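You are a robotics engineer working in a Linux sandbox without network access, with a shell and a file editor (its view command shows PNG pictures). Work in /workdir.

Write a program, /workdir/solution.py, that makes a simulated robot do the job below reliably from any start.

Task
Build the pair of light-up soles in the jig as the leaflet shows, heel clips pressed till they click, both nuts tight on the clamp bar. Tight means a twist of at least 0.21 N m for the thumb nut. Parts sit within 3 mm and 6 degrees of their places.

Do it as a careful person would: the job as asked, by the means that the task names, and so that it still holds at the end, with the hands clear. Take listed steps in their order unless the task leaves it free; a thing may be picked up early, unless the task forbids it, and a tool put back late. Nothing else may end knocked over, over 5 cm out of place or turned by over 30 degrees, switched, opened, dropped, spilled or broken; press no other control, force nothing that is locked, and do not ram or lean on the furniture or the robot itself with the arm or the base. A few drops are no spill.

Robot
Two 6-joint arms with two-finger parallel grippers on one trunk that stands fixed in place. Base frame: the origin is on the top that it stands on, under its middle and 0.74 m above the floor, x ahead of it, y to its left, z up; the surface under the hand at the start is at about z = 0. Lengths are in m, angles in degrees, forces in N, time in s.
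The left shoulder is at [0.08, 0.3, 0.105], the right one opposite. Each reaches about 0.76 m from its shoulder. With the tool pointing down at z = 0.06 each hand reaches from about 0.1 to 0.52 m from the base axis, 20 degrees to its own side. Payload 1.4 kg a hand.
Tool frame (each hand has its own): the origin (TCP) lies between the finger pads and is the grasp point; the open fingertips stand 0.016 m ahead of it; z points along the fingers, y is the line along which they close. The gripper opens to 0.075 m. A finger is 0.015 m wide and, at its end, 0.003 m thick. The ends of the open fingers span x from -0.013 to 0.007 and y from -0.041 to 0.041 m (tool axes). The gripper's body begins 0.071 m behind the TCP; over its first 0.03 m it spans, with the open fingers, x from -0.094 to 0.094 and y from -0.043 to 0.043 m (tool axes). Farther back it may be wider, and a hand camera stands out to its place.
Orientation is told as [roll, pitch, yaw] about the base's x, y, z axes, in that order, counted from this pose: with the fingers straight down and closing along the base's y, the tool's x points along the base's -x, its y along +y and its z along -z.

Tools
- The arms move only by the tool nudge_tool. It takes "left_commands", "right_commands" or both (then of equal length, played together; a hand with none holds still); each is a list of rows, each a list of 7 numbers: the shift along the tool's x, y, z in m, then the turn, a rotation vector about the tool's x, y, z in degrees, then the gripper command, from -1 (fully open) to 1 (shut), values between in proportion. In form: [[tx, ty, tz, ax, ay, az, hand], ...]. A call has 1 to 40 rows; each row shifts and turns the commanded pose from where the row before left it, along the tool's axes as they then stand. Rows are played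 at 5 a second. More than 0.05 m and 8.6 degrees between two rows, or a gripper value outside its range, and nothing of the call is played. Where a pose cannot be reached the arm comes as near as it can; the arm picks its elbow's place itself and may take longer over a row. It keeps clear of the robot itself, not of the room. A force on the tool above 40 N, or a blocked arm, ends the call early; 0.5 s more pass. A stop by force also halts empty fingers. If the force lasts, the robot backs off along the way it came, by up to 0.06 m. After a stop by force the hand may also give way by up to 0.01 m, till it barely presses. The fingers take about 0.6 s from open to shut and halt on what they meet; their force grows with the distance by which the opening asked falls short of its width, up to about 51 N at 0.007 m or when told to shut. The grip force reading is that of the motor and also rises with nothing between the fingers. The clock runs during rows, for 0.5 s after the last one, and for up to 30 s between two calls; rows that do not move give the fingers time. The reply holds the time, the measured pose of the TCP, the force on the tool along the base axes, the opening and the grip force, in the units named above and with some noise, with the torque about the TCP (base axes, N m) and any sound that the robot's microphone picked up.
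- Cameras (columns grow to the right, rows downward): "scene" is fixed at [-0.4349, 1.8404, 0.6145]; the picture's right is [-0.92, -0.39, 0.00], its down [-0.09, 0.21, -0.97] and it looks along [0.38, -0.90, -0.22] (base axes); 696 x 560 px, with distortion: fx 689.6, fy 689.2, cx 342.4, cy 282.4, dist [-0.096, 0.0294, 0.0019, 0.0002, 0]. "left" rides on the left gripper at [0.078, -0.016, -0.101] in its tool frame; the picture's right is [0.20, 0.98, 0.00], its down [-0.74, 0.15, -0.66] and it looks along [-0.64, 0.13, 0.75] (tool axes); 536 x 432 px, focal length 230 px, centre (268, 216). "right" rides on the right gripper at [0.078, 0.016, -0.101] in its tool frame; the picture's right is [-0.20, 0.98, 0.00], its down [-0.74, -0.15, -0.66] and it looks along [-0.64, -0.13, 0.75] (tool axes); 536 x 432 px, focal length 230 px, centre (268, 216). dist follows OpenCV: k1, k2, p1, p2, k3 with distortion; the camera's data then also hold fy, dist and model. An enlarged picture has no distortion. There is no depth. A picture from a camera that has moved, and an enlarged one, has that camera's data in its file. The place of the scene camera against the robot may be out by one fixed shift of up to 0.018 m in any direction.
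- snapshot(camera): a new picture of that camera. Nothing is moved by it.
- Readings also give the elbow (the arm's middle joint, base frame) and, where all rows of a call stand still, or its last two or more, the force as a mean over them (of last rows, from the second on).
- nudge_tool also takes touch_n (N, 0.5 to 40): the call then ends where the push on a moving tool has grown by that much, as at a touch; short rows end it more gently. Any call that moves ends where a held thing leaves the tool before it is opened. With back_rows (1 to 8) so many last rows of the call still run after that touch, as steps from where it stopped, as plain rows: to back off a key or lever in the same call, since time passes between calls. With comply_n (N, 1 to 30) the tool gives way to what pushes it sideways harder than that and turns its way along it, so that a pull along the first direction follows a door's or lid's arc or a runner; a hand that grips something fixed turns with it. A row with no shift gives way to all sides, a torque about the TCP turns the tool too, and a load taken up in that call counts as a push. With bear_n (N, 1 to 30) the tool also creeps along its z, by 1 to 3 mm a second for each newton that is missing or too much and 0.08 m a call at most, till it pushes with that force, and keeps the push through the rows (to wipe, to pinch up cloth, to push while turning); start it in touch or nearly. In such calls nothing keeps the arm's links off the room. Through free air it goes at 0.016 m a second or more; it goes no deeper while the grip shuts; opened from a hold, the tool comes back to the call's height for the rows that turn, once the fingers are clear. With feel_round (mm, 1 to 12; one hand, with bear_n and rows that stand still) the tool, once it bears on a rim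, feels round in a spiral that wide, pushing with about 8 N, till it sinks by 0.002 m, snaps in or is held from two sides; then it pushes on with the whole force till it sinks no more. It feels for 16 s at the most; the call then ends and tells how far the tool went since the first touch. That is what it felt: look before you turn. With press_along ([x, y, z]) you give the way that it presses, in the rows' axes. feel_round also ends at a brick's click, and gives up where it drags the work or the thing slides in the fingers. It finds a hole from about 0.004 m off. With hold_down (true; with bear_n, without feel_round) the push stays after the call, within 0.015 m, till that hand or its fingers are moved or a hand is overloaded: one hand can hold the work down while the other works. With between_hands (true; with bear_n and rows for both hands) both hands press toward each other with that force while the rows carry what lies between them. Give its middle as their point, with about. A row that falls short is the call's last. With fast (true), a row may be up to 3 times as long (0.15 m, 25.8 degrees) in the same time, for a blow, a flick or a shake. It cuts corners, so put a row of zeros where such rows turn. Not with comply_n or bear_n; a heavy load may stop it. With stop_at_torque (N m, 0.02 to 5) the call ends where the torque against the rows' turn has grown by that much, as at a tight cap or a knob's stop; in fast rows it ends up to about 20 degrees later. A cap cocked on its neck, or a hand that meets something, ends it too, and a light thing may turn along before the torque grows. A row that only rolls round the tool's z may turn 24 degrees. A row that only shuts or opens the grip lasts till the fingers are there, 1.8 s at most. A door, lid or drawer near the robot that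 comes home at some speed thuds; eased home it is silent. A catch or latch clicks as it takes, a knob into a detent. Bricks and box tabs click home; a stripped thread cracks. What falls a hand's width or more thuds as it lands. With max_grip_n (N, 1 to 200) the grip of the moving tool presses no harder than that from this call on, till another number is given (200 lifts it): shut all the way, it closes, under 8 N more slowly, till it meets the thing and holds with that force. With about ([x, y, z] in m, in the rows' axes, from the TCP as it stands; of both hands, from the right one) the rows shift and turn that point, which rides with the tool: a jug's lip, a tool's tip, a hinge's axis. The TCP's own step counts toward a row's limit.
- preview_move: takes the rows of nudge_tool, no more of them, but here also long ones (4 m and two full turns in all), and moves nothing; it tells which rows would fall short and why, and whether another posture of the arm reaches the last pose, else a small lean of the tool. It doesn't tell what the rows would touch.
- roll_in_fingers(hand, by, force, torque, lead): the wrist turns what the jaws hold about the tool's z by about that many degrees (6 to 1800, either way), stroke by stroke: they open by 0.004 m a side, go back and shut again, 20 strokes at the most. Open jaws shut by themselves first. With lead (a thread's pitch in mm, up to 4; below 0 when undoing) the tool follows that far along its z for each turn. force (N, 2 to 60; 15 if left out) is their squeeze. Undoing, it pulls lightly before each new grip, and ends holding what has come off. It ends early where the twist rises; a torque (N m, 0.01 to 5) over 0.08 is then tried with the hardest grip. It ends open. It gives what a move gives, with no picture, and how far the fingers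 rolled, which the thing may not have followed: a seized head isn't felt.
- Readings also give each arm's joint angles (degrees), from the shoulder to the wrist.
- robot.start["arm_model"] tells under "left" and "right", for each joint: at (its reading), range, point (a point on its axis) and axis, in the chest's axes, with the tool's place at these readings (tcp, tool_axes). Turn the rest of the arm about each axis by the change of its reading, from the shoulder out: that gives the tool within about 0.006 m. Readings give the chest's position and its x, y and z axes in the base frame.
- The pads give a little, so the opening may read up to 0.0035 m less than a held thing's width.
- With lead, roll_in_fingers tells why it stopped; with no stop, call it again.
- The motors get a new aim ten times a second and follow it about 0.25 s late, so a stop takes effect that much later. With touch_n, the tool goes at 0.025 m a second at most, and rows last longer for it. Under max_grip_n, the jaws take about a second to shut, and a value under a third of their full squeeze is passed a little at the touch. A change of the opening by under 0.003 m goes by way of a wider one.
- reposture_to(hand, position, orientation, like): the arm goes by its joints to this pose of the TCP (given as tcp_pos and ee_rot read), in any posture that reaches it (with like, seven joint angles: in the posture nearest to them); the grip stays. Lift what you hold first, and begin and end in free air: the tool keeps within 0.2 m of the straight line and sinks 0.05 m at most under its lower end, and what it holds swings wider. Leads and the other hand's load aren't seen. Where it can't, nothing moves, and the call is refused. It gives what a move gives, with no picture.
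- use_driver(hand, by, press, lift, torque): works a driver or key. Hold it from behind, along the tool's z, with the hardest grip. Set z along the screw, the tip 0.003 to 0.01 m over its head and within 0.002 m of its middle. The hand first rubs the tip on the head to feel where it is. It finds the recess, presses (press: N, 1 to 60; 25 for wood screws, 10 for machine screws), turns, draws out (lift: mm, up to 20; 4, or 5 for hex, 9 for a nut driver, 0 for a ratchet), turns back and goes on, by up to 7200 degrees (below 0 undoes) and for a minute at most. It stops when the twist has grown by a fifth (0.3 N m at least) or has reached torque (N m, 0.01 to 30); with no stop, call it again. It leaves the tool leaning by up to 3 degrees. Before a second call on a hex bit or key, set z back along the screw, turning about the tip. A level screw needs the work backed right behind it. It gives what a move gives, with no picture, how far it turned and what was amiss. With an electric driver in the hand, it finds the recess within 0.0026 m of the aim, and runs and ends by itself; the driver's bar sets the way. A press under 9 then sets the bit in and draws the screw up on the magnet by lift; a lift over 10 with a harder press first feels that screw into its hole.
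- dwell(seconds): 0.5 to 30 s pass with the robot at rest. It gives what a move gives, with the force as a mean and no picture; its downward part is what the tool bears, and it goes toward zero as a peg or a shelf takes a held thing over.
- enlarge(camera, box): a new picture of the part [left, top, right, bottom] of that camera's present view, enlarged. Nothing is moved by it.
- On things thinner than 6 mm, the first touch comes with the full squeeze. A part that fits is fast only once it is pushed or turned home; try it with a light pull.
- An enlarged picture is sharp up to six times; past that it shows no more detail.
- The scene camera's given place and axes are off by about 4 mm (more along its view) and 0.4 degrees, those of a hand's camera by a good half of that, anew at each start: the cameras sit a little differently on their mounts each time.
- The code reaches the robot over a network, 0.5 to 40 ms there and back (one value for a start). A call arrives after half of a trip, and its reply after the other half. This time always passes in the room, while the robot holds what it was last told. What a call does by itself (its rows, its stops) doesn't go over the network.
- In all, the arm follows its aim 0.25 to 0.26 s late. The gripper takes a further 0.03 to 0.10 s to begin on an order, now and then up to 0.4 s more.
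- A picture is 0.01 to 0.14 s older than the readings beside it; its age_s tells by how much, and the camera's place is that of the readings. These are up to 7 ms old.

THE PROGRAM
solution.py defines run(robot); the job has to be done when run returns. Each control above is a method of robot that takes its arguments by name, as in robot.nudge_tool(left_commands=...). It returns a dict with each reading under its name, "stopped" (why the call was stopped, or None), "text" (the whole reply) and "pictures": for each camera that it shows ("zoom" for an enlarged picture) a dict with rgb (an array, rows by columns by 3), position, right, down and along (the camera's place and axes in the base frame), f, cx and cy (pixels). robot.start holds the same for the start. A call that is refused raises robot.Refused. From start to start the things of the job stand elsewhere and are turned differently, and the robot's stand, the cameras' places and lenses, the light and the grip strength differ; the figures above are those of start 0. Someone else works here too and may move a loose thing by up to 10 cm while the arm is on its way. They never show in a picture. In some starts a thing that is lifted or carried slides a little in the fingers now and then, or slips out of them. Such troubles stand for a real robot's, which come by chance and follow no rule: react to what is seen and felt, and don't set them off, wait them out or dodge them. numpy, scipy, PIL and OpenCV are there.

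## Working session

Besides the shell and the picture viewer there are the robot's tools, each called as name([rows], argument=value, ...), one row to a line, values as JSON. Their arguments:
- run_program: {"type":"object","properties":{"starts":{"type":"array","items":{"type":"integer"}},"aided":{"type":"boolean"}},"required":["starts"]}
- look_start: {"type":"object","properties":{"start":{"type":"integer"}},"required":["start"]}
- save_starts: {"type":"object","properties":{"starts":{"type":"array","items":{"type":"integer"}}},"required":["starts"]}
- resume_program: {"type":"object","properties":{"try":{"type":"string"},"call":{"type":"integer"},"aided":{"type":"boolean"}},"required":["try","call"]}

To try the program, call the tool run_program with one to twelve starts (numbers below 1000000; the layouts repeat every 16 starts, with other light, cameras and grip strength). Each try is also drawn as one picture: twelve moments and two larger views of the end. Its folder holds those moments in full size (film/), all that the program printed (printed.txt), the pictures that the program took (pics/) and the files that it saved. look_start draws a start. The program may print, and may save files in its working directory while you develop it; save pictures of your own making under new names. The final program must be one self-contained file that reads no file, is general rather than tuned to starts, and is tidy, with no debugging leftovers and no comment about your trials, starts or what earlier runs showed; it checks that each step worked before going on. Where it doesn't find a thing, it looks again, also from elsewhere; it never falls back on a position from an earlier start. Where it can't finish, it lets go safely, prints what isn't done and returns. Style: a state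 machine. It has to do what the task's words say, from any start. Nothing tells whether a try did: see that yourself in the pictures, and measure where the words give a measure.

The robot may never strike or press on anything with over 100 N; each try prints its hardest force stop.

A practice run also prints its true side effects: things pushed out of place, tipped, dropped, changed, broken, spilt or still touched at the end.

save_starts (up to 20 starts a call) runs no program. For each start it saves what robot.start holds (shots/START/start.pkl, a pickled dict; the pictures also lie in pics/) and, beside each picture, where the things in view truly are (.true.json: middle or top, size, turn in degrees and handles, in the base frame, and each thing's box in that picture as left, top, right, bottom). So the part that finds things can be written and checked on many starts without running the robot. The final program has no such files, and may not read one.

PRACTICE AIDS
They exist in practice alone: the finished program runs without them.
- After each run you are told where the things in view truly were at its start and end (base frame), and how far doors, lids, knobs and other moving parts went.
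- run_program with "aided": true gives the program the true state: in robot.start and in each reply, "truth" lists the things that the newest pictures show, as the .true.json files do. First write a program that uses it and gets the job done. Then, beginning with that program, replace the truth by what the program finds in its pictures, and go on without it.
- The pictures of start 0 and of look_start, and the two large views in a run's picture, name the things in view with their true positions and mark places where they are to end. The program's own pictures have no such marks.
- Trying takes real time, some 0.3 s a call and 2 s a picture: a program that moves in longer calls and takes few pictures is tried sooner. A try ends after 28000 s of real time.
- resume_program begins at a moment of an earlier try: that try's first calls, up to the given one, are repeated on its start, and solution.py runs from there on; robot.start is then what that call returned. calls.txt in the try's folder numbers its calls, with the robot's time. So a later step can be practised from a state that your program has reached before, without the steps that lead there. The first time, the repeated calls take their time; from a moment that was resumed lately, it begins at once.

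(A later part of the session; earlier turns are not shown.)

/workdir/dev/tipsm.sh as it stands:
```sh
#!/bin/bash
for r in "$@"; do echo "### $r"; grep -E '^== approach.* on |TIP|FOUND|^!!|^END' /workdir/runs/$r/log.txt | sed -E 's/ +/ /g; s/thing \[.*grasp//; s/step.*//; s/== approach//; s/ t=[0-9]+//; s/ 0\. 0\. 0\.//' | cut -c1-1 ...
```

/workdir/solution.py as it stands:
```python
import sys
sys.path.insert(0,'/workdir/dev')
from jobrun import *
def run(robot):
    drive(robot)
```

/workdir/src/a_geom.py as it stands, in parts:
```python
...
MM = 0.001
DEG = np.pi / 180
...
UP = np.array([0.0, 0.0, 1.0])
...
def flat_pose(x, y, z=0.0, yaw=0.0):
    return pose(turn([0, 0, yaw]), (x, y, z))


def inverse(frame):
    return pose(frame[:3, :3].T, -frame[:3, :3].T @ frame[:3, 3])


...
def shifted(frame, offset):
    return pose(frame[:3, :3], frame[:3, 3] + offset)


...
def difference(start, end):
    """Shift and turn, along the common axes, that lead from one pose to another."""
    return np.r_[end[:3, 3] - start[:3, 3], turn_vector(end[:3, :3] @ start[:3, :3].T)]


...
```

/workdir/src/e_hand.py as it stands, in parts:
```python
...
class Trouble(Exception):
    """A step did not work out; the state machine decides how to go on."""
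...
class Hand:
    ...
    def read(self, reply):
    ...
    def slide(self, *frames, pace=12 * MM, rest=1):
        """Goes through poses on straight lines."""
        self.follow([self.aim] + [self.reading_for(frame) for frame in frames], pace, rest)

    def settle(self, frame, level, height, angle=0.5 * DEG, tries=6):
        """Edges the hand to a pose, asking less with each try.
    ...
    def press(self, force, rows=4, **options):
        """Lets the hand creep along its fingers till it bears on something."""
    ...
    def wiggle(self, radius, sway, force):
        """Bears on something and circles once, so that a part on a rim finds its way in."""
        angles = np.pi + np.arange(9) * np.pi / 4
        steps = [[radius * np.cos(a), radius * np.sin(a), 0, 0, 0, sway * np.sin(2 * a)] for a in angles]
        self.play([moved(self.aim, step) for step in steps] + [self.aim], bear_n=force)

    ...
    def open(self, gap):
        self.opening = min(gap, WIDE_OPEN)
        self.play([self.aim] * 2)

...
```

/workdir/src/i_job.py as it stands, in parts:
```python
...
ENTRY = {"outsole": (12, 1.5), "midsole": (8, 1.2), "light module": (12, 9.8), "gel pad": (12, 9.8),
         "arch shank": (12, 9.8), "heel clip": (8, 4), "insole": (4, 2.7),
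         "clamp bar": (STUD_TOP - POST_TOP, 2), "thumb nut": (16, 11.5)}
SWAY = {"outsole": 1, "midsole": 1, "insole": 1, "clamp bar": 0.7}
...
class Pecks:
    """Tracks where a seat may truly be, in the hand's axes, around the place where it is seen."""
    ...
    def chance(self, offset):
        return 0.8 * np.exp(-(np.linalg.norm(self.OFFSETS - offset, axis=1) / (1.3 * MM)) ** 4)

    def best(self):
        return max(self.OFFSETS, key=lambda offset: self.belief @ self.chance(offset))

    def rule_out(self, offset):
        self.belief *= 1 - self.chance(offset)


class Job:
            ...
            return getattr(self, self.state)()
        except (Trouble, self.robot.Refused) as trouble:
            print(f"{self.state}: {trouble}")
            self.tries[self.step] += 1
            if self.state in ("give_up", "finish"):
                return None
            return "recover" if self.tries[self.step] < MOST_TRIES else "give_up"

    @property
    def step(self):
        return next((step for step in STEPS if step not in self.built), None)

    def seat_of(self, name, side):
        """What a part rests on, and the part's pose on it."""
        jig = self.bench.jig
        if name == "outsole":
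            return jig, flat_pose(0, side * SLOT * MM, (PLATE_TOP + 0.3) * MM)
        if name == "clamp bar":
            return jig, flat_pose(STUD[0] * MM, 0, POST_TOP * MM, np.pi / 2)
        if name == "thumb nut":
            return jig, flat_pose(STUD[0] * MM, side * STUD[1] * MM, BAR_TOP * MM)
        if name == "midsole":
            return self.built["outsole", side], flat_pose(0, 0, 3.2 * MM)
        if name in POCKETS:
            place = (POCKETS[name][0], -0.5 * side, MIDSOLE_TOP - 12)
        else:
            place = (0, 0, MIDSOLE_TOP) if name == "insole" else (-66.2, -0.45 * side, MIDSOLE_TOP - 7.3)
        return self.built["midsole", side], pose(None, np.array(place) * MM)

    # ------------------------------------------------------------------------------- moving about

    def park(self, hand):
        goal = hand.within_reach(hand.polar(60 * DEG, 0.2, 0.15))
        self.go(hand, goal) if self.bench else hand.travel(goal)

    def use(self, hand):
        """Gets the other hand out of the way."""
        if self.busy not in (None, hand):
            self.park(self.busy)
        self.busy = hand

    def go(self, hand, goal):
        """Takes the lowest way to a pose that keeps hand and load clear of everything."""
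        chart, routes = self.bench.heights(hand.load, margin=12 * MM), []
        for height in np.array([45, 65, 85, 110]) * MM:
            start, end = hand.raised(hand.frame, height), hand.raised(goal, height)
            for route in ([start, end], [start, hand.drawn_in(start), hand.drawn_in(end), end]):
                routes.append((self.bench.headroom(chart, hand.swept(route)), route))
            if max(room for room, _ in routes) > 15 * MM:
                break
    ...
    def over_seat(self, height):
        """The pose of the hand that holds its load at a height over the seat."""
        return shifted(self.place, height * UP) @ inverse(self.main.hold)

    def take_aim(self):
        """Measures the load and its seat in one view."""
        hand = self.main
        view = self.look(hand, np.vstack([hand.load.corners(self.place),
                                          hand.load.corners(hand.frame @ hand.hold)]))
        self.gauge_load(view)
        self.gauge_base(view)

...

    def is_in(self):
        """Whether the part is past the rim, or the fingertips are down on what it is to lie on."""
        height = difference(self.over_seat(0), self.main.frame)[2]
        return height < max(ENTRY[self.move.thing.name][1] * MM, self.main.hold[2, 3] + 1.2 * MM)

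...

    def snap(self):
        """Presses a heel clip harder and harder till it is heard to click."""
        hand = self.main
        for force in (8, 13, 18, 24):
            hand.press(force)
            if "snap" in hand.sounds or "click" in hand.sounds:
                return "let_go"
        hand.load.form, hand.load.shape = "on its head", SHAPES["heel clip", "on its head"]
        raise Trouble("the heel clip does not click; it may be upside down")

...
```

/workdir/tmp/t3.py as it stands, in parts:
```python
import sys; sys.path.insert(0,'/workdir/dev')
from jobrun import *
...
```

```bash
cd /workdir && R=$(ls runs | grep -E '^03[347]_'); for p in outsole midsole clip bar nut insole; do python3 dev/st.py $R $p | grep -E '^#| / ' | cut -c1-150; done
```

```text
# outsole
# midsole
   85@192  4.6>3.1 / 6.6>0.1 | end -1.5 -0.4 0.0 | ld 0.98 | z0.1 t0.0 firm 1.00 d1.0
   89@301  8.1>7.4 / 0.8,-0.1 | end 0.4 0.5 -0.2 | ld 0.97 | z0.1 t0.2 firm 1.00 d0.2
   90@226  3.9>2.8 / 2.1,-0.1 | end 0.2 0.9 -0.1 | ld 0.98 | z0.2 t0.1 firm 0.99 d0.7
   94@203  4.2>2.7 / 4.4>2.9 / 5.4>3.2 / 2.7,0.0 | end -1.0 -0.3 -0.1 | ld 0.97 | z0.1 t0.0 firm 1.00 d1.1
   100@221 7.9>7.6 / 2.9,-0.5 | end -0.3 -0.6 -0.6 | ld 0.98 | z0.4 t0.2 firm 0.99 d0.6
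   104@306 4.6>1.7 / 8.2>8.0 / 7.7>3.7 / 5.8>3.4 / 7.8>7.7 / 6.0>3.3 / 8.4>8.2 / 8.2>8.1 / 7.6>7.4 / 7.9>7.6 | end -1.7 1.5 7.6 | ld 0.94
   105@290 7.7>7.5 / 2.5,0.2 | end 0.8 -0.1 -0.0 | ld 0.97 | z0.0 t0.1 firm 1.00 d0.5
# heel clip
# clamp bar
   80@776  26.4>26.5 / 17.6>1.2 | end 0.3 -0.1 -0.3 | ld 1.00 | z-0.5 t1.0 firm 1.00 d1.3
   82@695  26.6>24.5 / 26.7>22.8 / 19.3>-1.6 | end 1.5 -0.8 -1.7 | ld 1.00 | z-0.4 t0.2 firm 0.98 d0.9
   83@657  26.0>25.9 / 25.9>26.0 / 26.2>26.0 / 26.5>26.6 / 26.2>26.1 / 26.2>17.9 / 26.4>26.3 / 25.9>26.1 / 19.6>-0.8 | end 1.7 2.8 -2.3 | ld 0.97 | z0
   88@667  26.6>24.8 / 27.3>26.6 / 26.4>20.6 / 26.4>19.8 / 26.3>26.5 / 26.6>26.5 / 18.4>0.6 | end 2.4 3.1 -1.4 | ld 0.96 | z0.9 t0.2 firm 0.97 d1.3
   89@769  25.9>18.6 / 25.9>25.9 / 23.7>0.0 | end -1.4 -1.2 -1.0 | ld 0.98 | z0.3 t0.7 firm 0.98 d0.5
   90@687  26.3>13.9 / 26.0>26.2 / 26.5>26.4 / 20.5>0.8 | end -0.6 -1.2 -1.3 | ld 0.98 | z-0.0 t2.2 firm 1.00 d1.4
   94@697  25.9>26.1 / 26.6>26.2 / 26.4>26.3 / 26.0>25.9 / 26.4>26.6 / 22.3>-0.2 | end 3.0 -2.4 -0.3 | ld 0.93 | z0.1 t0.7 firm 0.99 d2.5
   100@624 23.7>10.2 / 21.6>4.4 / 25.2>11.0 / 26.3>-0.2 | end -3.2 -0.8 -2.2 | ld 0.99 | z-1.1 t1.6 firm 0.99 d1.3
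   101@659 26.5>26.8 / 26.4>26.6 / 18.5>-1.0 | end -1.1 1.9 -1.1 | ld 0.98 | z-0.7 t1.1 firm 0.98 d1.2
   104@826 26.3>22.1 / 26.4>26.6 / 25.8>19.7 / 26.0>26.1 / 26.0>26.1 / 17.2>-1.7 | end 1.2 2.5 -1.8 | ld 0.98 | z-0.1 t1.3 firm 1.00 d0.6
   106@698 25.9>25.7 / 26.3>25.8 / 26.9>25.9 / 20.9>-1.2 | end 2.1 1.2 -1.3 | ld 0.99 | z-0.8 t0.6 firm 0.97 d1.2
# thumb nut
   80@835  15.9>15.8 / 16.1>8.4 | end 1.4 0.4 8.4 | ld 0.99 | z0.7 t0.8 firm 0.96 d0.7
   81@657  16.8>16.6 / 17.0>9.6 | end -0.7 -1.5 9.6 | ld 1.00 | z1.5 t1.1 firm 1.00 d1.4
   81@764  16.2>15.9 / 8.6,8.6 | end -1.1 1.2 8.6 | ld 0.99 | z0.3 t0.4 firm 1.00 d1.2
   82@810  11.6>11.6 / 12.5>12.5 / 13.2>13.3 / 7.9,6.1 | end -0.3 -0.1 6.1 | ld 0.86 | z1.0 t0.1 firm 1.00 d0.5
   82@940  13.7>13.4 / 7.5,6.1 | end -0.6 0.8 6.1 | ld 0.96 | z0.9 t0.7 firm 1.00 d0.7
   83@790  14.8>14.7 / 15.1>14.9 / 15.7>15.1 / 15.4>15.1 / 15.4>15.0 / 15.7>7.7 | end -2.3 -0.1 7.7 | ld 0.98 | z1.0 t0.2 firm 0.99 d0.5
   85@637  16.3>16.2 / 8.4 | end 1.4 -1.3 8.4 | ld 0.98 | z0.8 t0.6 firm 1.00 d0.8
   85@745  16.0>15.9 / 8.6,8.4 | end 0.6 1.2 8.4 | ld 0.97 | z1.1 t0.9 firm 1.00 d0.6
   88@887  16.4>16.2 / 16.7>16.8 / 16.1>15.9 / 9.1 | end -1.8 -1.4 9.1 | ld 0.96 | z1.3 t0.8 firm 0.99 d1.6
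   94@813  14.3>13.7 / 8.1,7.0 | end 0.5 1.8 7.0 | ld 0.98 | z0.1 t0.3 firm 1.00 d1.0
   95@942  16.2>16.3 / 8.9 | end -0.6 -0.6 8.9 | ld 0.98 | z1.9 t0.1 firm 0.99 d0.3
   100@719 14.7>14.4 / 15.2>15.2 / 7.7,7.6 | end -0.8 -1.3 7.6 | ld 0.97 | z0.5 t0.5 firm 0.99 d0.6
   101@801 15.9>15.9 / 16.1>8.3 | end 0.8 2.5 8.3 | ld 0.98 | z0.8 t0.9 firm 1.00 d0.9
   104@906 14.8>14.4 / 7.5,7.4 | end -1.2 -0.3 7.4 | ld 0.99 | z1.0 t0.4 firm 1.00 d0.3
   105@788 15.8>15.4 / 9.1 | end -1.6 -0.7 9.1 | ld 0.98 | z1.0 t0.7 firm 0.99 d0.5
# insole
```

```bash
cd /workdir && cat dev/ed.py && python3 - <<'E'
import sys;sys.path.insert(0,'/workdir/dev')
from ed import *
f='/workdir/src/i_job.py'
s=open(f).read()
a=s.index('    def is_in(self):');b=s.index('    def snap(self):')
new='''    @property
    def height(self):
        """How high the load is over its seat."""
        return difference(self.over_seat(0), self.main.frame)[2]

    def is_in(self):
        """Whether the part is past the rim, or the fingertips are down on what it is to lie on."""
        depth = ENTRY[self.move.thing.name][1] * MM
        return self.height < max(depth, self.main.hold[2, 3] + 1.2 * MM)

    def insert(self):
        """Sets the part down on its seat; if it stays on the rim, lifts it and aims anew."""
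        hand, name, pecks = self.main, self.move.thing.name, Pecks()
        entry = ENTRY[name][0] * MM
        halfway = entry - 4 * MM
        for _ in range(10):
            goal = self.over_seat(entry + 2 * MM) @ flat_pose(*pecks.best())
            hand.settle(goal, 0.4 * MM, 1.2 * MM, 0.3 * DEG)
            hand.press(4)
            touch = (inverse(self.over_seat(entry)) @ hand.frame)[:2, 3]
            for force, under in ((4, np.inf), (6, halfway)):
                if not self.is_in() and self.height < under:
                    hand.wiggle(3 * MM, SWAY.get(name, 2) * DEG, force)
                    hand.press(force)
            if self.is_in():
                return {"heel clip": "snap", "thumb nut": "screw"}.get(name, "let_go")
            pecks.rule_out(touch, 0.4 if self.height < halfway else 1.0)
            rise = entry + 6 * MM - self.height
            hand.slide(shifted(hand.frame, rise * UP), pace=4 * MM)
            hand.settle(self.over_seat(entry + 5 * MM), 1.2 * MM, 1.2 * MM, 0.6 * DEG, tries=2)
            self.take_aim()
        raise Trouble(f"the {name} does not go in")

'''
s=s[:a]+new+s[b:]
s=s.replace('''    def rule_out(self, offset):
        self.belief *= 1 - self.chance(offset)''','''    def rule_out(self, offset, share):
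        self.belief *= 1 - share * self.chance(offset)''')
open(f,'w').write(s)
E
cat src/a_geom.py src/c_models.py
```

```text
def sub(p,a,b):
    p='/workdir/src/'+p if '/' not in p else p
    s=open(p).read();assert s.count(a)==1,(p,a,s.count(a));open(p,'w').write(s.replace(a,b))
def between(p,a,b,new):
    p='/workdir/src/'+p if '/' not in p else p
    s=open(p).read();i=s.index(a);j=s.index(b,i) if b else len(s);open(p,'w').write(s[:i]+new+s[j:])
"""Builds a pair of light-up soles in the jig, in the order that the leaflet shows.

The hand cameras do the measuring: the edges of known shapes are fitted to the pictures. That
tells where a loose part lies, how it sits in the fingers and where the hand truly is over the
jig. A state machine takes each part from the bench to its place and checks every step.
"""
import collections
import copy
import functools
import itertools

import cv2
import numpy as np
from scipy.interpolate import CubicSpline
from scipy.linalg import block_diag
from scipy.spatial.transform import Rotation

MM = 0.001
DEG = np.pi / 180
HANDS = ("left", "right")
UP = np.array([0.0, 0.0, 1.0])
TOOL_DOWN = np.diag([-1.0, 1.0, -1.0])


# ------------------------------------------------------------------------------------ geometry

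def turn(vector):
    return cv2.Rodrigues(np.array(vector, float))[0]


def turn_vector(matrix):
    return Rotation.from_matrix(matrix[:3, :3]).as_rotvec()


def pose(rotation=None, position=(0, 0, 0)):
    result = np.eye(4)
    if rotation is not None:
        result[:3, :3] = rotation
    result[:3, 3] = position
    return result


def flat_pose(x, y, z=0.0, yaw=0.0):
    return pose(turn([0, 0, yaw]), (x, y, z))


def inverse(frame):
    return pose(frame[:3, :3].T, -frame[:3, :3].T @ frame[:3, 3])


def apply(frame, points):
    return np.asarray(points) @ frame[:3, :3].T + frame[:3, 3]


def shifted(frame, offset):
    return pose(frame[:3, :3], frame[:3, 3] + offset)


def yaw_of(frame):
    return np.arctan2(frame[1, 0], frame[0, 0])


def laid_down(frame, height=0.0):
    return flat_pose(*frame[:2, 3], height, yaw_of(frame))


def tilt_of(frame):
    return np.arccos(np.clip(abs(frame[2, 2]), 0, 1))


def wrap(angle, period=2 * np.pi):
    return (angle + period / 2) % period - period / 2


def unit(vectors):
    return vectors / np.maximum(np.linalg.norm(vectors, axis=-1, keepdims=True), 1e-12)


def nearest_rotation(matrix):
    left, _, right = np.linalg.svd(np.asarray(matrix, float))
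    return left @ right


def difference(start, end):
    """Shift and turn, along the common axes, that lead from one pose to another."""
    return np.r_[end[:3, 3] - start[:3, 3], turn_vector(end[:3, :3] @ start[:3, :3].T)]


def moved(frame, step):
    return pose(turn(step[3:]) @ frame[:3, :3], frame[:3, 3] + step[:3])


def smooth_loop(points, count):
    points = np.vstack([points, points[:1]]).astype(float)
    length = np.r_[0, np.cumsum(np.linalg.norm(np.diff(points, axis=0), axis=1))]
    return CubicSpline(length, points, bc_type="periodic")(np.arange(count) * length[-1] / count)


def inset(loop, distance):
    """Moves an anticlockwise loop inward."""
    along = unit(np.roll(loop, -1, 0) - np.roll(loop, 1, 0))
    return loop + np.c_[-along[:, 1], along[:, 0]] * np.reshape(distance, (-1, 1))


def rounded_box(length, width, radius, centre=(0, 0), steps=6):
    corners = []
    for quarter, (sx, sy) in enumerate([(1, 1), (-1, 1), (-1, -1), (1, -1)]):
        angle = (quarter + np.linspace(0, 1, steps + 1)) * np.pi / 2
        middle = [sx * (length / 2 - radius), sy * (width / 2 - radius)]
        corners.append(middle + radius * np.c_[np.cos(angle), np.sin(angle)])
    return np.vstack(corners) + centre


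def circle(diameter, centre=(0, 0), steps=24):
    angle = np.arange(steps) * 2 * np.pi / steps
    return diameter / 2 * np.c_[np.cos(angle), np.sin(angle)] + centre


def mirrored(loop, sign):
    return loop if sign > 0 else (loop * [1, -1])[::-1]


# --------------------------------------------------------------------------- the parts and the jig
# Each shape has its origin under its middle and its x toward the toe; sizes are in millimetres.

SOLE = smooth_loop([
    (-84.0, 0.0), (-83.2, -9.4), (-80.3, -18.3), (-73.7, -24.6), (-65.2, -28.4), (-55.9, -29.5),
    (-46.5, -29.5), (-37.1, -28.8), (-27.7, -28.3), (-18.2, -28.1), (-8.9, -29.0), (0.3, -30.4),
    (9.5, -32.3), (18.7, -34.3), (28.1, -35.7), (37.5, -36.5), (47.0, -36.1), (56.4, -34.7),
    (65.6, -31.6), (73.8, -26.4), (80.1, -18.9), (83.4, -9.6), (83.9, 0.0), (82.1, 9.2),
    (78.2, 17.6), (72.1, 24.6), (64.5, 29.7), (56.0, 33.0), (46.9, 35.3), (37.5, 36.4),
    (28.0, 36.3), (18.5, 35.3), (9.2, 33.7), (0.0, 32.3), (-9.1, 31.1), (-18.2, 30.1),
    (-27.6, 29.5), (-37.1, 29.3), (-46.5, 29.5), (-55.9, 29.4), (-65.1, 28.0), (-73.4, 24.2),
    (-79.7, 18.0), (-83.0, 9.4)], 176)
LETTERS = {
    1: [[(50, 37), (-50, 37), (-50, -37), (-34, -37), (-34, 16), (50, 16)]],
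    -1: [[(50, 46), (-50, 46), (-50, 25), (-12, 25), (-12, 1), (-50, -23), (-50, -46), (-8, -19),
          (-3, -30), (7, -39), (21, -42), (37, -36), (46, -23), (50, -5)],
         [(34, 25), (34, -5), (29, -17), (20, -21), (9, -17), (4, -5), (4, 25)]]}
SLOT = 54.5
PLATE_TOP, POST_TOP, BAR_TOP, STUD_TOP = 12.0, 40.5, 52.3, 66.3
STUD = np.array([35.0, 122.0])
MIDSOLE_TOP = 20.0
POCKETS = {"light module": (-54.8, 32, 28, 3.1), "arch shank": (-12.9, 36, 18, 4.0),
           "gel pad": (40.0, 34, 44, 14.1)}


def add_letter(shape, side, centre, size, z, kind):
    for loop in LETTERS[side]:
        shape.edge(np.array(loop) * size / 100 + centre, z, kind)


@functools.lru_cache
def jig_shape(bare_slots=(1, -1)):
    plate = rounded_box(209, 289, 0.5, steps=2)
    jig = Shape("slate", plate, PLATE_TOP, spacing=3.0)
    jig.edge(plate, PLATE_TOP - 0.6)
    jig.edge(plate, 0, FOOT)
    jig.solid((plate, 0, PLATE_TOP - 0.6))
    for side, middle, size in ((1, (0.15, 53.55), 32.9), (-1, (0.0, -54.65), 28.2)):
        if side in bare_slots:
            jig.edge(mirrored(SOLE + [0, SLOT], side), PLATE_TOP + 0.2, LIGHT_PAINT)
            add_letter(jig, side, middle, size, PLATE_TOP + 0.2, LIGHT_PAINT)
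        for end in (92, -92):
            jig.edge(circle(8.1, (end, side * 132)), PLATE_TOP + 1.1, LIGHT_PAINT)
        stud = STUD * [1, side]
        jig.edge(circle(22.2, stud), POST_TOP - 0.3, LIGHT_PAINT)
        jig.solid((circle(22, stud), PLATE_TOP, POST_TOP - 0.3))
        jig.solid((circle(8, stud), POST_TOP, STUD_TOP))
    return jig


def outsole_shape(side):
    outline = mirrored(inset(SOLE, 0.15), side)
    hollow = inset(outline, 2.6)
    outsole = Shape("lilac", outline, 11)
    outsole.edge(outline, 11)
    outsole.edge(outline, 0, FOOT)
    outsole.edge(hollow[::-1], 11)
    outsole.solid((outline, 0, 11), (hollow, 0, 3.2))
    middle, size = ((36.9, -1.05), 21.6) if side > 0 else ((36.85, -0.2), 20.8)
    add_letter(outsole, side, middle, size, 3.35, LIGHT_PAINT)
    return outsole


def midsole_shape(side):
    outline, top = inset(SOLE, 0.12), MIDSOLE_TOP
    front, back = np.arange(45, 132), np.r_[132:176, 0:45]
    rim = inset(outline, 3.05)[front][::-1]
    midsole = Shape("white", mirrored(outline, side), top)
    midsole.edge(mirrored(outline[back], side), top, closed=False)
    midsole.edge(mirrored(outline[front], side), top + 2.9, closed=False)
    midsole.edge(mirrored(rim, side), top + 2.9, closed=False)
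    midsole.edge(mirrored(outline, side), 8, FOOT)
    layers = [(outline, 8, top), (inset(outline, 4), 0, top),
              (np.vstack([outline[front], rim]), 8, top + 2.9)]
    for x, length, width, radius in POCKETS.values():
        pocket = rounded_box(length + 1, width + 1, radius + 0.55, (x, -0.5))
        midsole.edge(mirrored(pocket, side)[::-1], top)
        layers.append((pocket, 0, top - 12))
    midsole.solid(*[(mirrored(loop, side), low, high) for loop, low, high in layers])
    middle, size = ((14.5, -0.67), 10.4) if side > 0 else ((14.55, 0.17), 10.05)
    add_letter(midsole, side, middle, size, top, DARK_PAINT)
    return midsole


def block_shape(colour, outline, height, spacing=1.5, period=np.pi):
    block = Shape(colour, outline, height, spacing, period)
    block.block(outline, 0, height)
    block.solid((outline, 0, height))
    return block


def insole_shape(side):
    insole = block_shape("pink", mirrored(inset(SOLE, 4.4), side), 4.2, 2.0, 2 * np.pi)
    add_letter(insole, side, (-53.8, 6.65), 12, 4.2, DARK_PAINT)
    return insole


def insert_shape(name, colour):
    scale = 0.987 if name == "gel pad" else 0.993
    return block_shape(colour, scale * rounded_box(*POCKETS[name][1:]), 11.4)


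def clip_shape(with_underside=False):
    half = inset(SOLE, -np.interp(range(176), [10, 24], [3.4, 3.7]))[:25] + [67, 0]
    arc = np.vstack([(half[1:] * [1, -1])[::-1], half])
    along = unit(np.gradient(arc, axis=0))
    inward = np.c_[-along[:, 1], along[:, 0]]
    wall, ledge = np.vstack([arc, (arc + 2.8 * inward)[::-1]]), (arc + 6.0 * inward)[::-1]
    clip = Shape("blue", np.vstack([arc, (arc + 4 * inward)[::-1]]), 18.8, spacing=1.5)
    clip.edge(wall, 18.8)
    clip.wall(wall, 0, 18.8)
    if with_underside:
        clip.edge(wall, 0.2, FOOT)
        clip.edge(ledge, 7.2, FOOT, closed=False)
        clip.edge(ledge, 9.6, closed=False)
        clip.solid((wall, 0, 18.8))
        clip.solid((np.vstack([arc, ledge]), 7.2, 9.6))
    else:
        clip.edge(arc, -0.3, FOOT, closed=False)
        clip.edge(ledge, 7.2, closed=False)
        clip.solid((np.vstack([arc, ledge]), 4.6, 7.2), (wall, 0, 18.8))
    return clip


def bar_shape():
    bar = block_shape("red", rounded_box(276, 27.9, 0.5, steps=2), 11.6, 2.5)
    for end in (1, -1):
        bar.edge(circle(9.3, (end * STUD[1], 0))[::-1], 11.6)
    return bar


def nut_shape(with_underside=False):
    rim, boss = circle(29.1, steps=36), circle(16)
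    nut = Shape("brass", rim, 16, spacing=1.0, period=10 * DEG)
    nut.edge(rim, 16, SHINY)
    nut.edge(circle(8.5)[::-1], 16, SHINY)
    nut.edge(rim, 5.3, FOOT)
    nut.wall(rim, 5.3, 16)
    nut.solid((rim, 5.3, 16), (boss, 0, 16))
    if with_underside:
        nut.edge(boss, 0, FOOT)
        nut.edge(circle(8.5)[::-1], 0, FOOT)
        nut.slices[nut.slices[..., 2] < 5.3] *= [16 / 29.1, 16 / 29.1, 1]
    nut.colour, nut.roughness = "gold", 0.35 * MM
    return nut


def fingers_shape():
    """The outlines that a hand's camera sees of its fingers, wide open, in the grip frame."""
    outer = [(-5.73, 24.43, 67.9), (-5.57, 7.58, 27.17), (-5.47, 2.82, 0.04)]
    inner = [(-5.29, 0.17, -0.25), (5.63, 0.09, 0.08), (18.48, 0.12, 14.33), (45.6, 1.95, 44.45)]
    fingers = Shape("slate", circle(80), 70)
    for side in (1, -1):
        corners = (np.array(outer + inner) + [0, 37.5, 0]) * [1, side, 1]
        for i, (start, end) in enumerate(zip(corners, corners[1:])):
            inward = (0, 0, 1) if i == 2 else (0, -side if i < 2 else side, 0)
            fingers.line(start, end, inward)
    return fingers


# Shapes go by name and form. The form is the side (1 left, -1 right, else 0) of an upright part,
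# or the way in which a small one lies when it has fallen over.
SHAPES = {("jig", 0): jig_shape(), ("heel clip", 0): clip_shape(), ("clamp bar", 0): bar_shape(),
          ("thumb nut", 0): nut_shape(), ("fingers", 0): fingers_shape()}
SHAPES.update({(name, 0): insert_shape(name, colour)
               for name, colour in zip(POCKETS, ("green", "black", "orange"))})
SHAPES.update({(name, side): build(side) for side in (1, -1) for name, build in
               (("outsole", outsole_shape), ("midsole", midsole_shape), ("insole", insole_shape))})
SHAPES.update({(name, form): Tipped(SHAPES[name, 0], yaw, 90, 55)
               for name in POCKETS for form, yaw in (("on its end", 0), ("on its side", 90))})
SHAPES.update({("light module", "on its head"): Tipped(SHAPES["light module", 0], 0, 180, 78, 180),
               ("heel clip", "on its back"): Tipped(clip_shape(True), 0, -90, 55),
               ("heel clip", "on its ends"): Tipped(clip_shape(True), 0, 90, 55),
               ("heel clip", "on its head"): Tipped(clip_shape(True), 180, 180, 78),
               ("thumb nut", "on its rim"): Tipped(nut_shape(True), 0, 90, 70),
               ("thumb nut", "on its head"): Tipped(nut_shape(True), 0, 180, 78, 30)})
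```

```bash
cd /workdir && echo "import sys;sys.path.insert(0,'/workdir/dev');from x_tip import run" > solution.py && python3 -c "import solution"
```

```text
(no output)
```

run_program(starts=[112,115,108])

```text
start 112: the program ran to its end; ended at 2540 s after 1478 calls; force stops 0; side effects: none; picture: runs/038_start112/film.png
truly, at the start (base frame, m): lilac outsole middle [0.305, -0.354, 0.006], turned -86.0 degrees; white midsole middle [0.184, 0.166, 0.012], turned -92.0 degrees; light module middle [0.473, 0.02, 0.006], turned -175.0 degrees; arch shank middle [0.345, 0.146, 0.006], turned -118.0 degrees; gel pad middle [0.519, 0.146, 0.006], turned 153.0 degrees; pink insole middle [0.256, 0.271, 0.02], turned -98.0 degrees; lilac outsole middle [0.305, 0.054, 0.006], turned -93.0 degrees; white midsole middle [0.244, -0.461, 0.012], turned -93.0 degrees; light module middle [0.423, -0.654, 0.006], turned 19.0 degrees; arch shank middle [0.455, -0.421, 0.006], turned -66.0 degrees; gel pad middle [0.478, -0.483, 0.006], turned 105.0 degrees; pink insole middle [0.289, -0.556, 0.02], turned -90.0 degrees; clamp bar middle [0.476, -0.164, 0.006], turned -88.0 degrees; heel clip middle [0.617, 0.19, 0.01], turned -173.0 degrees; thumb nut middle [0.395, 0.238, 0.008], turned -64.0 degrees; heel clip middle [0.376, -0.463, 0.01], turned 93.0 degrees
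truly, at the end (base frame, m): lilac outsole middle [0.329, -0.096, 0.018], turned -90.0 degrees; white midsole middle [0.328, -0.096, 0.027], turned -90.0 degrees; pink insole middle [0.328, -0.097, 0.038], turned -90.0 degrees; lilac outsole middle [0.328, -0.205, 0.018], turned -90.0 degrees; white midsole middle [0.328, -0.205, 0.027], turned -90.0 degrees; pink insole middle [0.328, -0.205, 0.038], turned -90.0 degrees; clamp bar middle [0.365, -0.151, 0.046], turned -90.0 degrees; heel clip middle [0.261, -0.204, 0.038], turned -91.0 degrees; thumb nut middle [0.365, -0.028, 0.06], turned 134.0 degrees; heel clip middle [0.262, -0.097, 0.038], turned -90.0 degrees; thumb nut middle [0.365, -0.272, 0.06], turned -167.0 degrees; insole rest middle [0.289, -0.555, 0.009], turned -90.0 degrees; insole rest middle [0.256, 0.27, 0.009], turned -98.0 degrees
snap: the heel clip does not click; it may be upside down
Both soles are built and clamped.

start 115: the program ran to its end; ended at 2037 s after 1190 calls; force stops 0; side effects: none; picture: runs/038_start115/film.png
truly, at the start (base frame, m): lilac outsole middle [0.255, -0.354, 0.006], turned -86.0 degrees; white midsole middle [0.191, 0.156, 0.012], turned -97.0 degrees; light module middle [0.458, 0.151, 0.006], turned -146.0 degrees; arch shank middle [0.337, 0.134, 0.006], turned -74.0 degrees; gel pad middle [0.569, 0.188, 0.006], turned 30.0 degrees; pink insole middle [0.225, 0.3, 0.02], turned -122.0 degrees; lilac outsole middle [0.231, 0.055, 0.006], turned -93.0 degrees; white midsole middle [0.222, -0.456, 0.012], turned -86.0 degrees; light module middle [0.454, -0.388, 0.006], turned 79.0 degrees; arch shank middle [0.355, -0.428, 0.006], turned -76.0 degrees; gel pad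 middle [0.45, -0.622, 0.006], turned 121.0 degrees; pink insole middle [0.206, -0.579, 0.02], turned -75.0 degrees; clamp bar middle [0.45, -0.196, 0.006], turned -103.0 degrees; heel clip middle [0.377, 0.223, 0.01], turned 6.0 degrees; thumb nut middle [0.422, 0.345, 0.008], turned 110.0 degrees; heel clip middle [0.353, -0.613, 0.01], turned -101.0 degrees
truly, at the end (base frame, m): lilac outsole middle [0.28, -0.095, 0.018], turned -90.0 degrees; white midsole middle [0.28, -0.094, 0.027], turned -91.0 degrees; pink insole middle [0.28, -0.095, 0.038], turned -90.0 degrees; lilac outsole middle [0.28, -0.204, 0.018], turned -90.0 degrees; white midsole middle [0.28, -0.203, 0.027], turned -90.0 degrees; pink insole middle [0.281, -0.203, 0.038], turned -90.0 degrees; clamp bar middle [0.316, -0.149, 0.046], turned -90.0 degrees; heel clip middle [0.214, -0.094, 0.038], turned -91.0 degrees; thumb nut middle [0.315, -0.028, 0.06], turned 78.0 degrees; heel clip middle [0.213, -0.203, 0.038], turned -92.0 degrees; thumb nut middle [0.315, -0.272, 0.06], turned -66.0 degrees; insole rest middle [0.206, -0.578, 0.009], turned -75.0 degrees; insole rest middle [0.225, 0.3, 0.009], turned -122.0 degrees
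ferry: the right arm was stopped: stopped in row 38 (right hand): the held thing left the tool; the commanded pose is now the measured one
search: the right arm did not get to its goal
snap: the heel clip does not click; it may be upside down
snap: the heel clip does not click; it may be upside down
Both soles are built and clamped.

start 108: the program ran to its end; ended at 1824 s after 1031 calls; force stops 0; side effects: none; picture: runs/038_start108/film.png
truly, at the start (base frame, m): lilac outsole middle [0.305, -0.354, 0.006], turned -86.0 degrees; white midsole middle [0.283, 0.16, 0.012], turned -84.0 degrees; light module middle [0.47, 0.041, 0.006], turned 6.0 degrees; arch shank middle [0.432, 0.095, 0.006], turned -73.0 degrees; gel pad middle [0.461, 0.162, 0.006], turned 5.0 degrees; pink insole middle [0.327, 0.284, 0.02], turned -108.0 degrees; lilac outsole middle [0.29, 0.057, 0.006], turned -92.0 degrees; white midsole middle [0.228, -0.454, 0.012], turned -86.0 degrees; light module middle [0.508, -0.615, 0.006], turned -50.0 degrees; arch shank middle [0.511, -0.344, 0.006], turned -57.0 degrees; gel pad middle [0.451, -0.497, 0.006], turned -129.0 degrees; pink insole middle [0.252, -0.594, 0.02], turned -102.0 degrees; clamp bar middle [0.492, -0.156, 0.006], turned -101.0 degrees; heel clip middle [0.556, 0.248, 0.01], turned 81.0 degrees; thumb nut middle [0.459, 0.325, 0.008], turned -175.0 degrees; heel clip middle [0.381, -0.617, 0.01], turned -89.0 degrees
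truly, at the end (base frame, m): lilac outsole middle [0.331, -0.095, 0.018], turned -90.0 degrees; white midsole middle [0.331, -0.096, 0.027], turned -90.0 degrees; pink insole middle [0.331, -0.097, 0.038], turned -89.0 degrees; lilac outsole middle [0.331, -0.204, 0.018], turned -90.0 degrees; white midsole middle [0.331, -0.204, 0.027], turned -90.0 degrees; pink insole middle [0.331, -0.205, 0.038], turned -90.0 degrees; clamp bar middle [0.365, -0.15, 0.046], turned -90.0 degrees; heel clip middle [0.264, -0.096, 0.038], turned -91.0 degrees; thumb nut middle [0.365, -0.272, 0.06], turned 51.0 degrees; heel clip middle [0.265, -0.204, 0.038], turned -91.0 degrees; thumb nut middle [0.365, -0.028, 0.06], turned -80.0 degrees; insole rest middle [0.252, -0.593, 0.009], turned -102.0 degrees; insole rest middle [0.327, 0.283, 0.009], turned -108.0 degrees
grip: the fingers missed the light module
Both soles are built and clamped.
```

```bash
cd /workdir; dev/tipsm.sh 038_start115 | cut -c1-110; python3 dev/st.py 038_start112 038_start115 038_start108 clip
```

```text
### 038_start115
 FOUND outsole 1 0.96 True [ 298.32 -346.93 6.36]
 TIP dropped from 0.5
 FOUND arch shank on its end 0.76 True [ 265.06 34.71 0. -0. -0. -178.37]
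 ('arch shank', 1) [439] on its end right [268. 36. 0.]  [-2.12 0. 14.48 0. 32. 0. ] gap 35.9
!! ferry: the right arm was stopped: stopped in row 38 (right hand): the held thing left the tool; the command
!! search: the right arm did not get to its goal
 FOUND arch shank 0 0.95 True [231.79 37.44 0.75]
 TIP dropped from 15.6
 FOUND heel clip 0 0.92 True [ 293.27 93.04 0. -0. -0. -125.29]
!! snap: the heel clip does not click; it may be upside down
 ('heel clip', 1) [587] on its head left [268. 52. 60.]  [ 9.57 -0. 6.01 0. 32. 0. ] gap 75.0
 FOUND heel clip 0 0.95 True [270.23 49.39 44.72]
!! snap: the heel clip does not click; it may be upside down
 ('heel clip', 1) [629] on its head left [268. 52. 75.]  [ 9.57 -0. 6.01 0. 32. 0. ] gap 75.0
 FOUND heel clip on its back 0.75 True [269.34 53.07 75.19]
 ('heel clip', 1) [648] on its back right [252. 68. 180.]  [ 2.22 0. 29. 0. -32. 0. ] gap 75.0
 FOUND heel clip 0 1.0 True [ 238.69 68.57 0. -0. -0. -176.57]
 TIP dropped from 0.5
 FOUND thumb nut on its rim 0.99 True [269.74 50.61 119.81]
 ('thumb nut', 1) [929] on its rim left [ 268. 36. -105.]  [ 0.03 0. 11.44 61.56 -0. 169.14] gap 47.1
 FOUND thumb nut 0 1.0 True [274.24 40.02 3.88]
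 TIP dropped from 0.5
 FOUND thumb nut on its rim 0.95 True [270.76 50.89 165.45]
 ('thumb nut', -1) [1078] on its rim right [268. 52. -30.]  [ 0.48 0. 11.11 0. 32. 0. ] gap 47.1
 FOUND thumb nut 0 1.0 True [268.06 53.3 0.94]
!! Both soles are built and clamped.
END None None cpu=226
# heel clip
   112@609 0.3 | end 0.1 -0.1 -0.6 | ld 0.88 | z-0.5 t0.3 firm 0.93 d0.2
   112@700 -0.6,-2.5 | end -0.8 -0.8 -3.1 | ld 0.80
   112@805 6.3>-0.2 | end -0.1 0.5 -0.3 | ld 0.88 | z0.1 t0.1 firm 0.93 d0.1
   115@556 6.8>6.6 / 4.4,-2.1 | end -1.6 1.1 -4.0 | ld 0.75
   115@605 6.7>-2.3 | end -3.1 1.9 -3.7 | ld 0.78
   115@679 1.2,0.6 | end 0.1 0.3 0.1 | ld 0.85 | z0.4 t0.3 firm 0.94 d0.3
   115@703 5.5>-0.8 | end -1.3 -0.6 -1.0 | ld 0.87 | z-0.7 t0.6 firm 0.90 d0.3
   108@564 1.7,-0.8 | end 0.6 -0.1 -1.2 | ld 0.89 | z-0.5 t0.3 firm 0.94 d0.2
   108@590 1.0,-0.3 | end 0.4 0.2 -0.8 | ld 0.83 | z-0.2 t0.2 firm 0.94 d0.1
```

View /workdir/runs/038_start115/film.png

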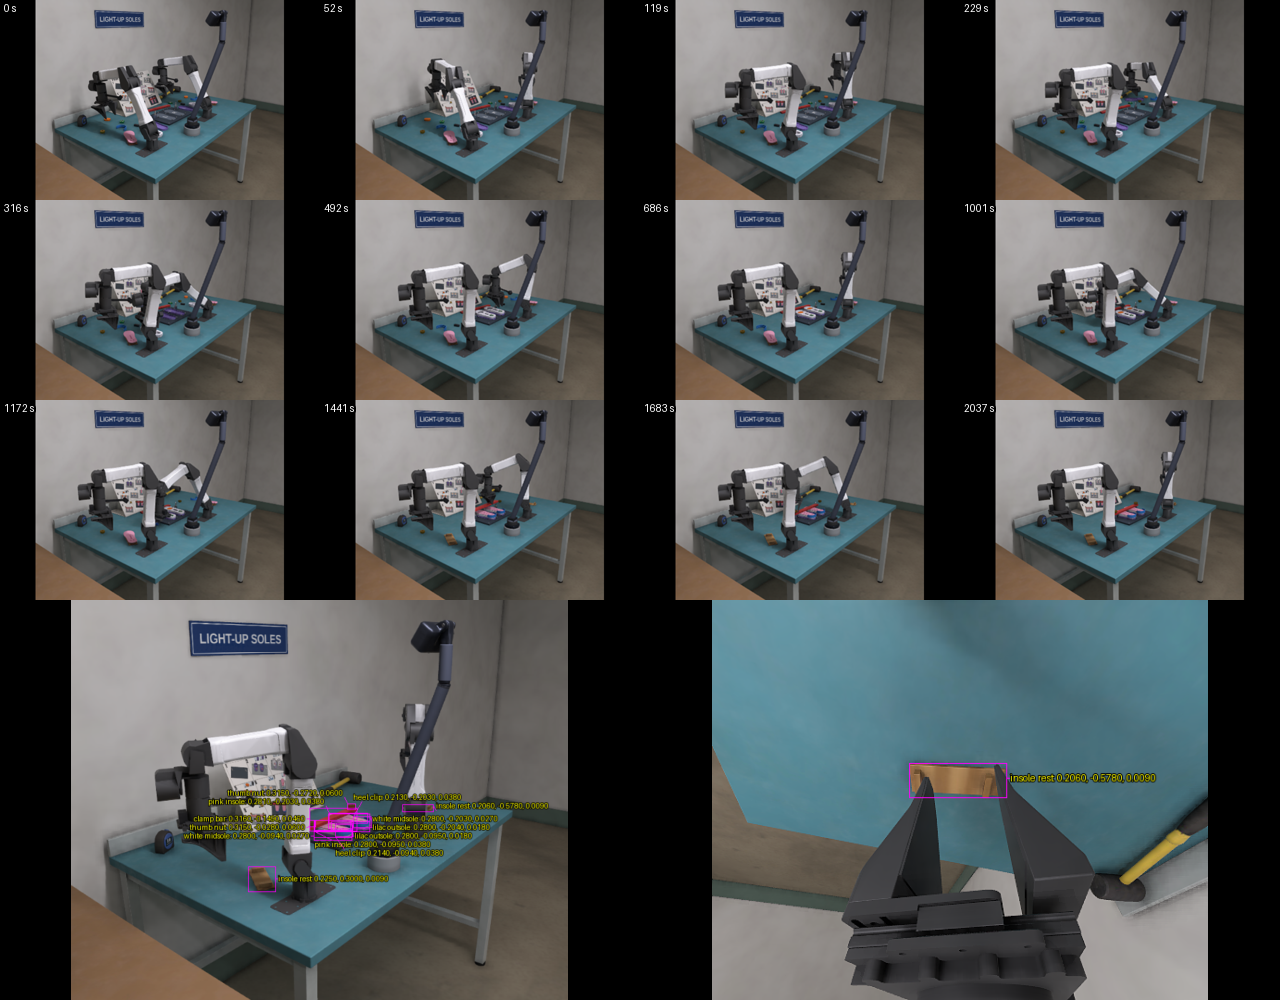

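```bash
cd /workdir && grep -n -B8 -A14 'did not get to its goal' runs/038_start115/log.txt | sed -E 's/ +/ /g' | cut -c1-220; grep -n -B6 -A3 'fingers missed' runs/038_start108/log.txt | sed -E 's/ +/ /g' | cut -c1-200
```

```text
339- [447] r {'max_grip_n': 200} at [ 267.82 33.65 13.15 49.55 0.07 -172.4 ] F [-0.5 0. 0.3] T -0.01 gap 17.2 
340-== ferry ('arch shank', 1) [448] t=703 
341- [449] r {} at [251.11 37.37 23.24 0.26 -45.9 0.32] F [ 0.5 0.4 -0.8] T 0.03 gap 0.0 stopped in row 38 (right hand): the held thing left the tool; the commanded pose is now the measured onestopped in row 38 (right ha
342-!! ferry: the right arm was stopped: stopped in row 38 (right hand): the held thing left the tool; the commanded pose is now the measured one
343-== recover ('arch shank', 1) [449] t=712 
344-== choose ('arch shank', 1) [451] t=716 
345-== search ('arch shank', 1) [451] t=716 
346- [452] r {} at [185.98 -2.1 70.36 -0.35 -45.7 0.71] F [0.1 0.9 0.8] T 0.03 gap 36.1 right hand out of reach, approached as far as the arm can: row 5 (row 5: the arm would meet the robot's body; short by 0.02 m and 0.
347:!! search: the right arm did not get to its goal
348-== recover ('arch shank', 1) [453] t=719 
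349-== choose ('arch shank', 1) [453] t=719 
350-== search ('arch shank', 1) [453] t=719 
351- FOUND arch shank 0 0.95 True [231.79 37.44 0. 0. 0. 0.75]
352-== choose ('arch shank', 1) [456] t=732 
353-== approach ('arch shank', 1) [456] t=732 0 right final thing [231.79 37.44 0. 0. 0. 0.75] grasp [0. 0. 5.5 0. 0. 0. ] gap 35.9
354- [460] spot n=1 sup 0.99 seen 141 step [ 0.75 1.85 0.48 -0.19 0.3 -0.09] 
355-== grip ('arch shank', 1) [460] t=748 
356- [462] r {'heed': 0} at [233.59 38.52 22.59 0.09 -0.01 0.48] F [-0.3 0.2 0.9] T -0.03 gap 36.1 
357- [462] settled [ 0.82 -0.77 -0.91 0.09 -0.01 -0.22]
358- [464] r {'heed': 0} at [232.97 39.71 5.68 -0.02 -0. 0.78] F [ 0.3 -0.5 0.2] T 0.0 gap 36.1 
359- [464] settled [ 0.2 0.42 0.18 -0.02 -0. 0.08]
360- [465] r {'max_grip_n': 200} at [233.14 39.39 4.81 -0.11 0.09 0.67] F [ 0.2 -0.1 0.3] T 0.02 gap 16.9 
361-== fit ('arch shank', 1) [466] t=757 
164- [263] l {'heed': 0} at [445.6 52.45 21.26 -8.75 -9.69 -82.91] F [-0.7 0.1 0.4] T 0.01 gap 46.1 
165- [263] settled [-0.88 -0.36 -1.85 0.05 0.1 -0.17]
166- [265] l {'heed': 0} at [446.5 49.52 4.42 -8.72 -9.69 -82.62] F [-1.5 0.3 0. ] T 0.02 gap 46.1 
167- [266] l {'heed': 0} at [446.61 49. 4.73 -8.79 -9.77 -82.61] F [-0.3 0.2 -0.4] T -0.01 gap 46.1 
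168- [266] settled [-0.33 -0.11 -0.77 -0.04 0.1 0.13]
169- [267] l {'max_grip_n': 200} at [446.58 49.15 3.5 -8.74 -9.54 -82.63] F [0.7 0.2 0.6] T 0.05 gap 0.1 
170:!! grip: the fingers missed the light module
171-== recover ('light module', 1) [267] t=415 
172-== choose ('light module', 1) [269] t=419 
173-== approach ('light module', 1) [269] t=419 0 left [316. 52. 0.] thing [446.94 49.1 0. 0. 0. 96.92] grasp [ 0. 0. 5.5 -9.42 -9.42 -89.64] gap 49.8
```

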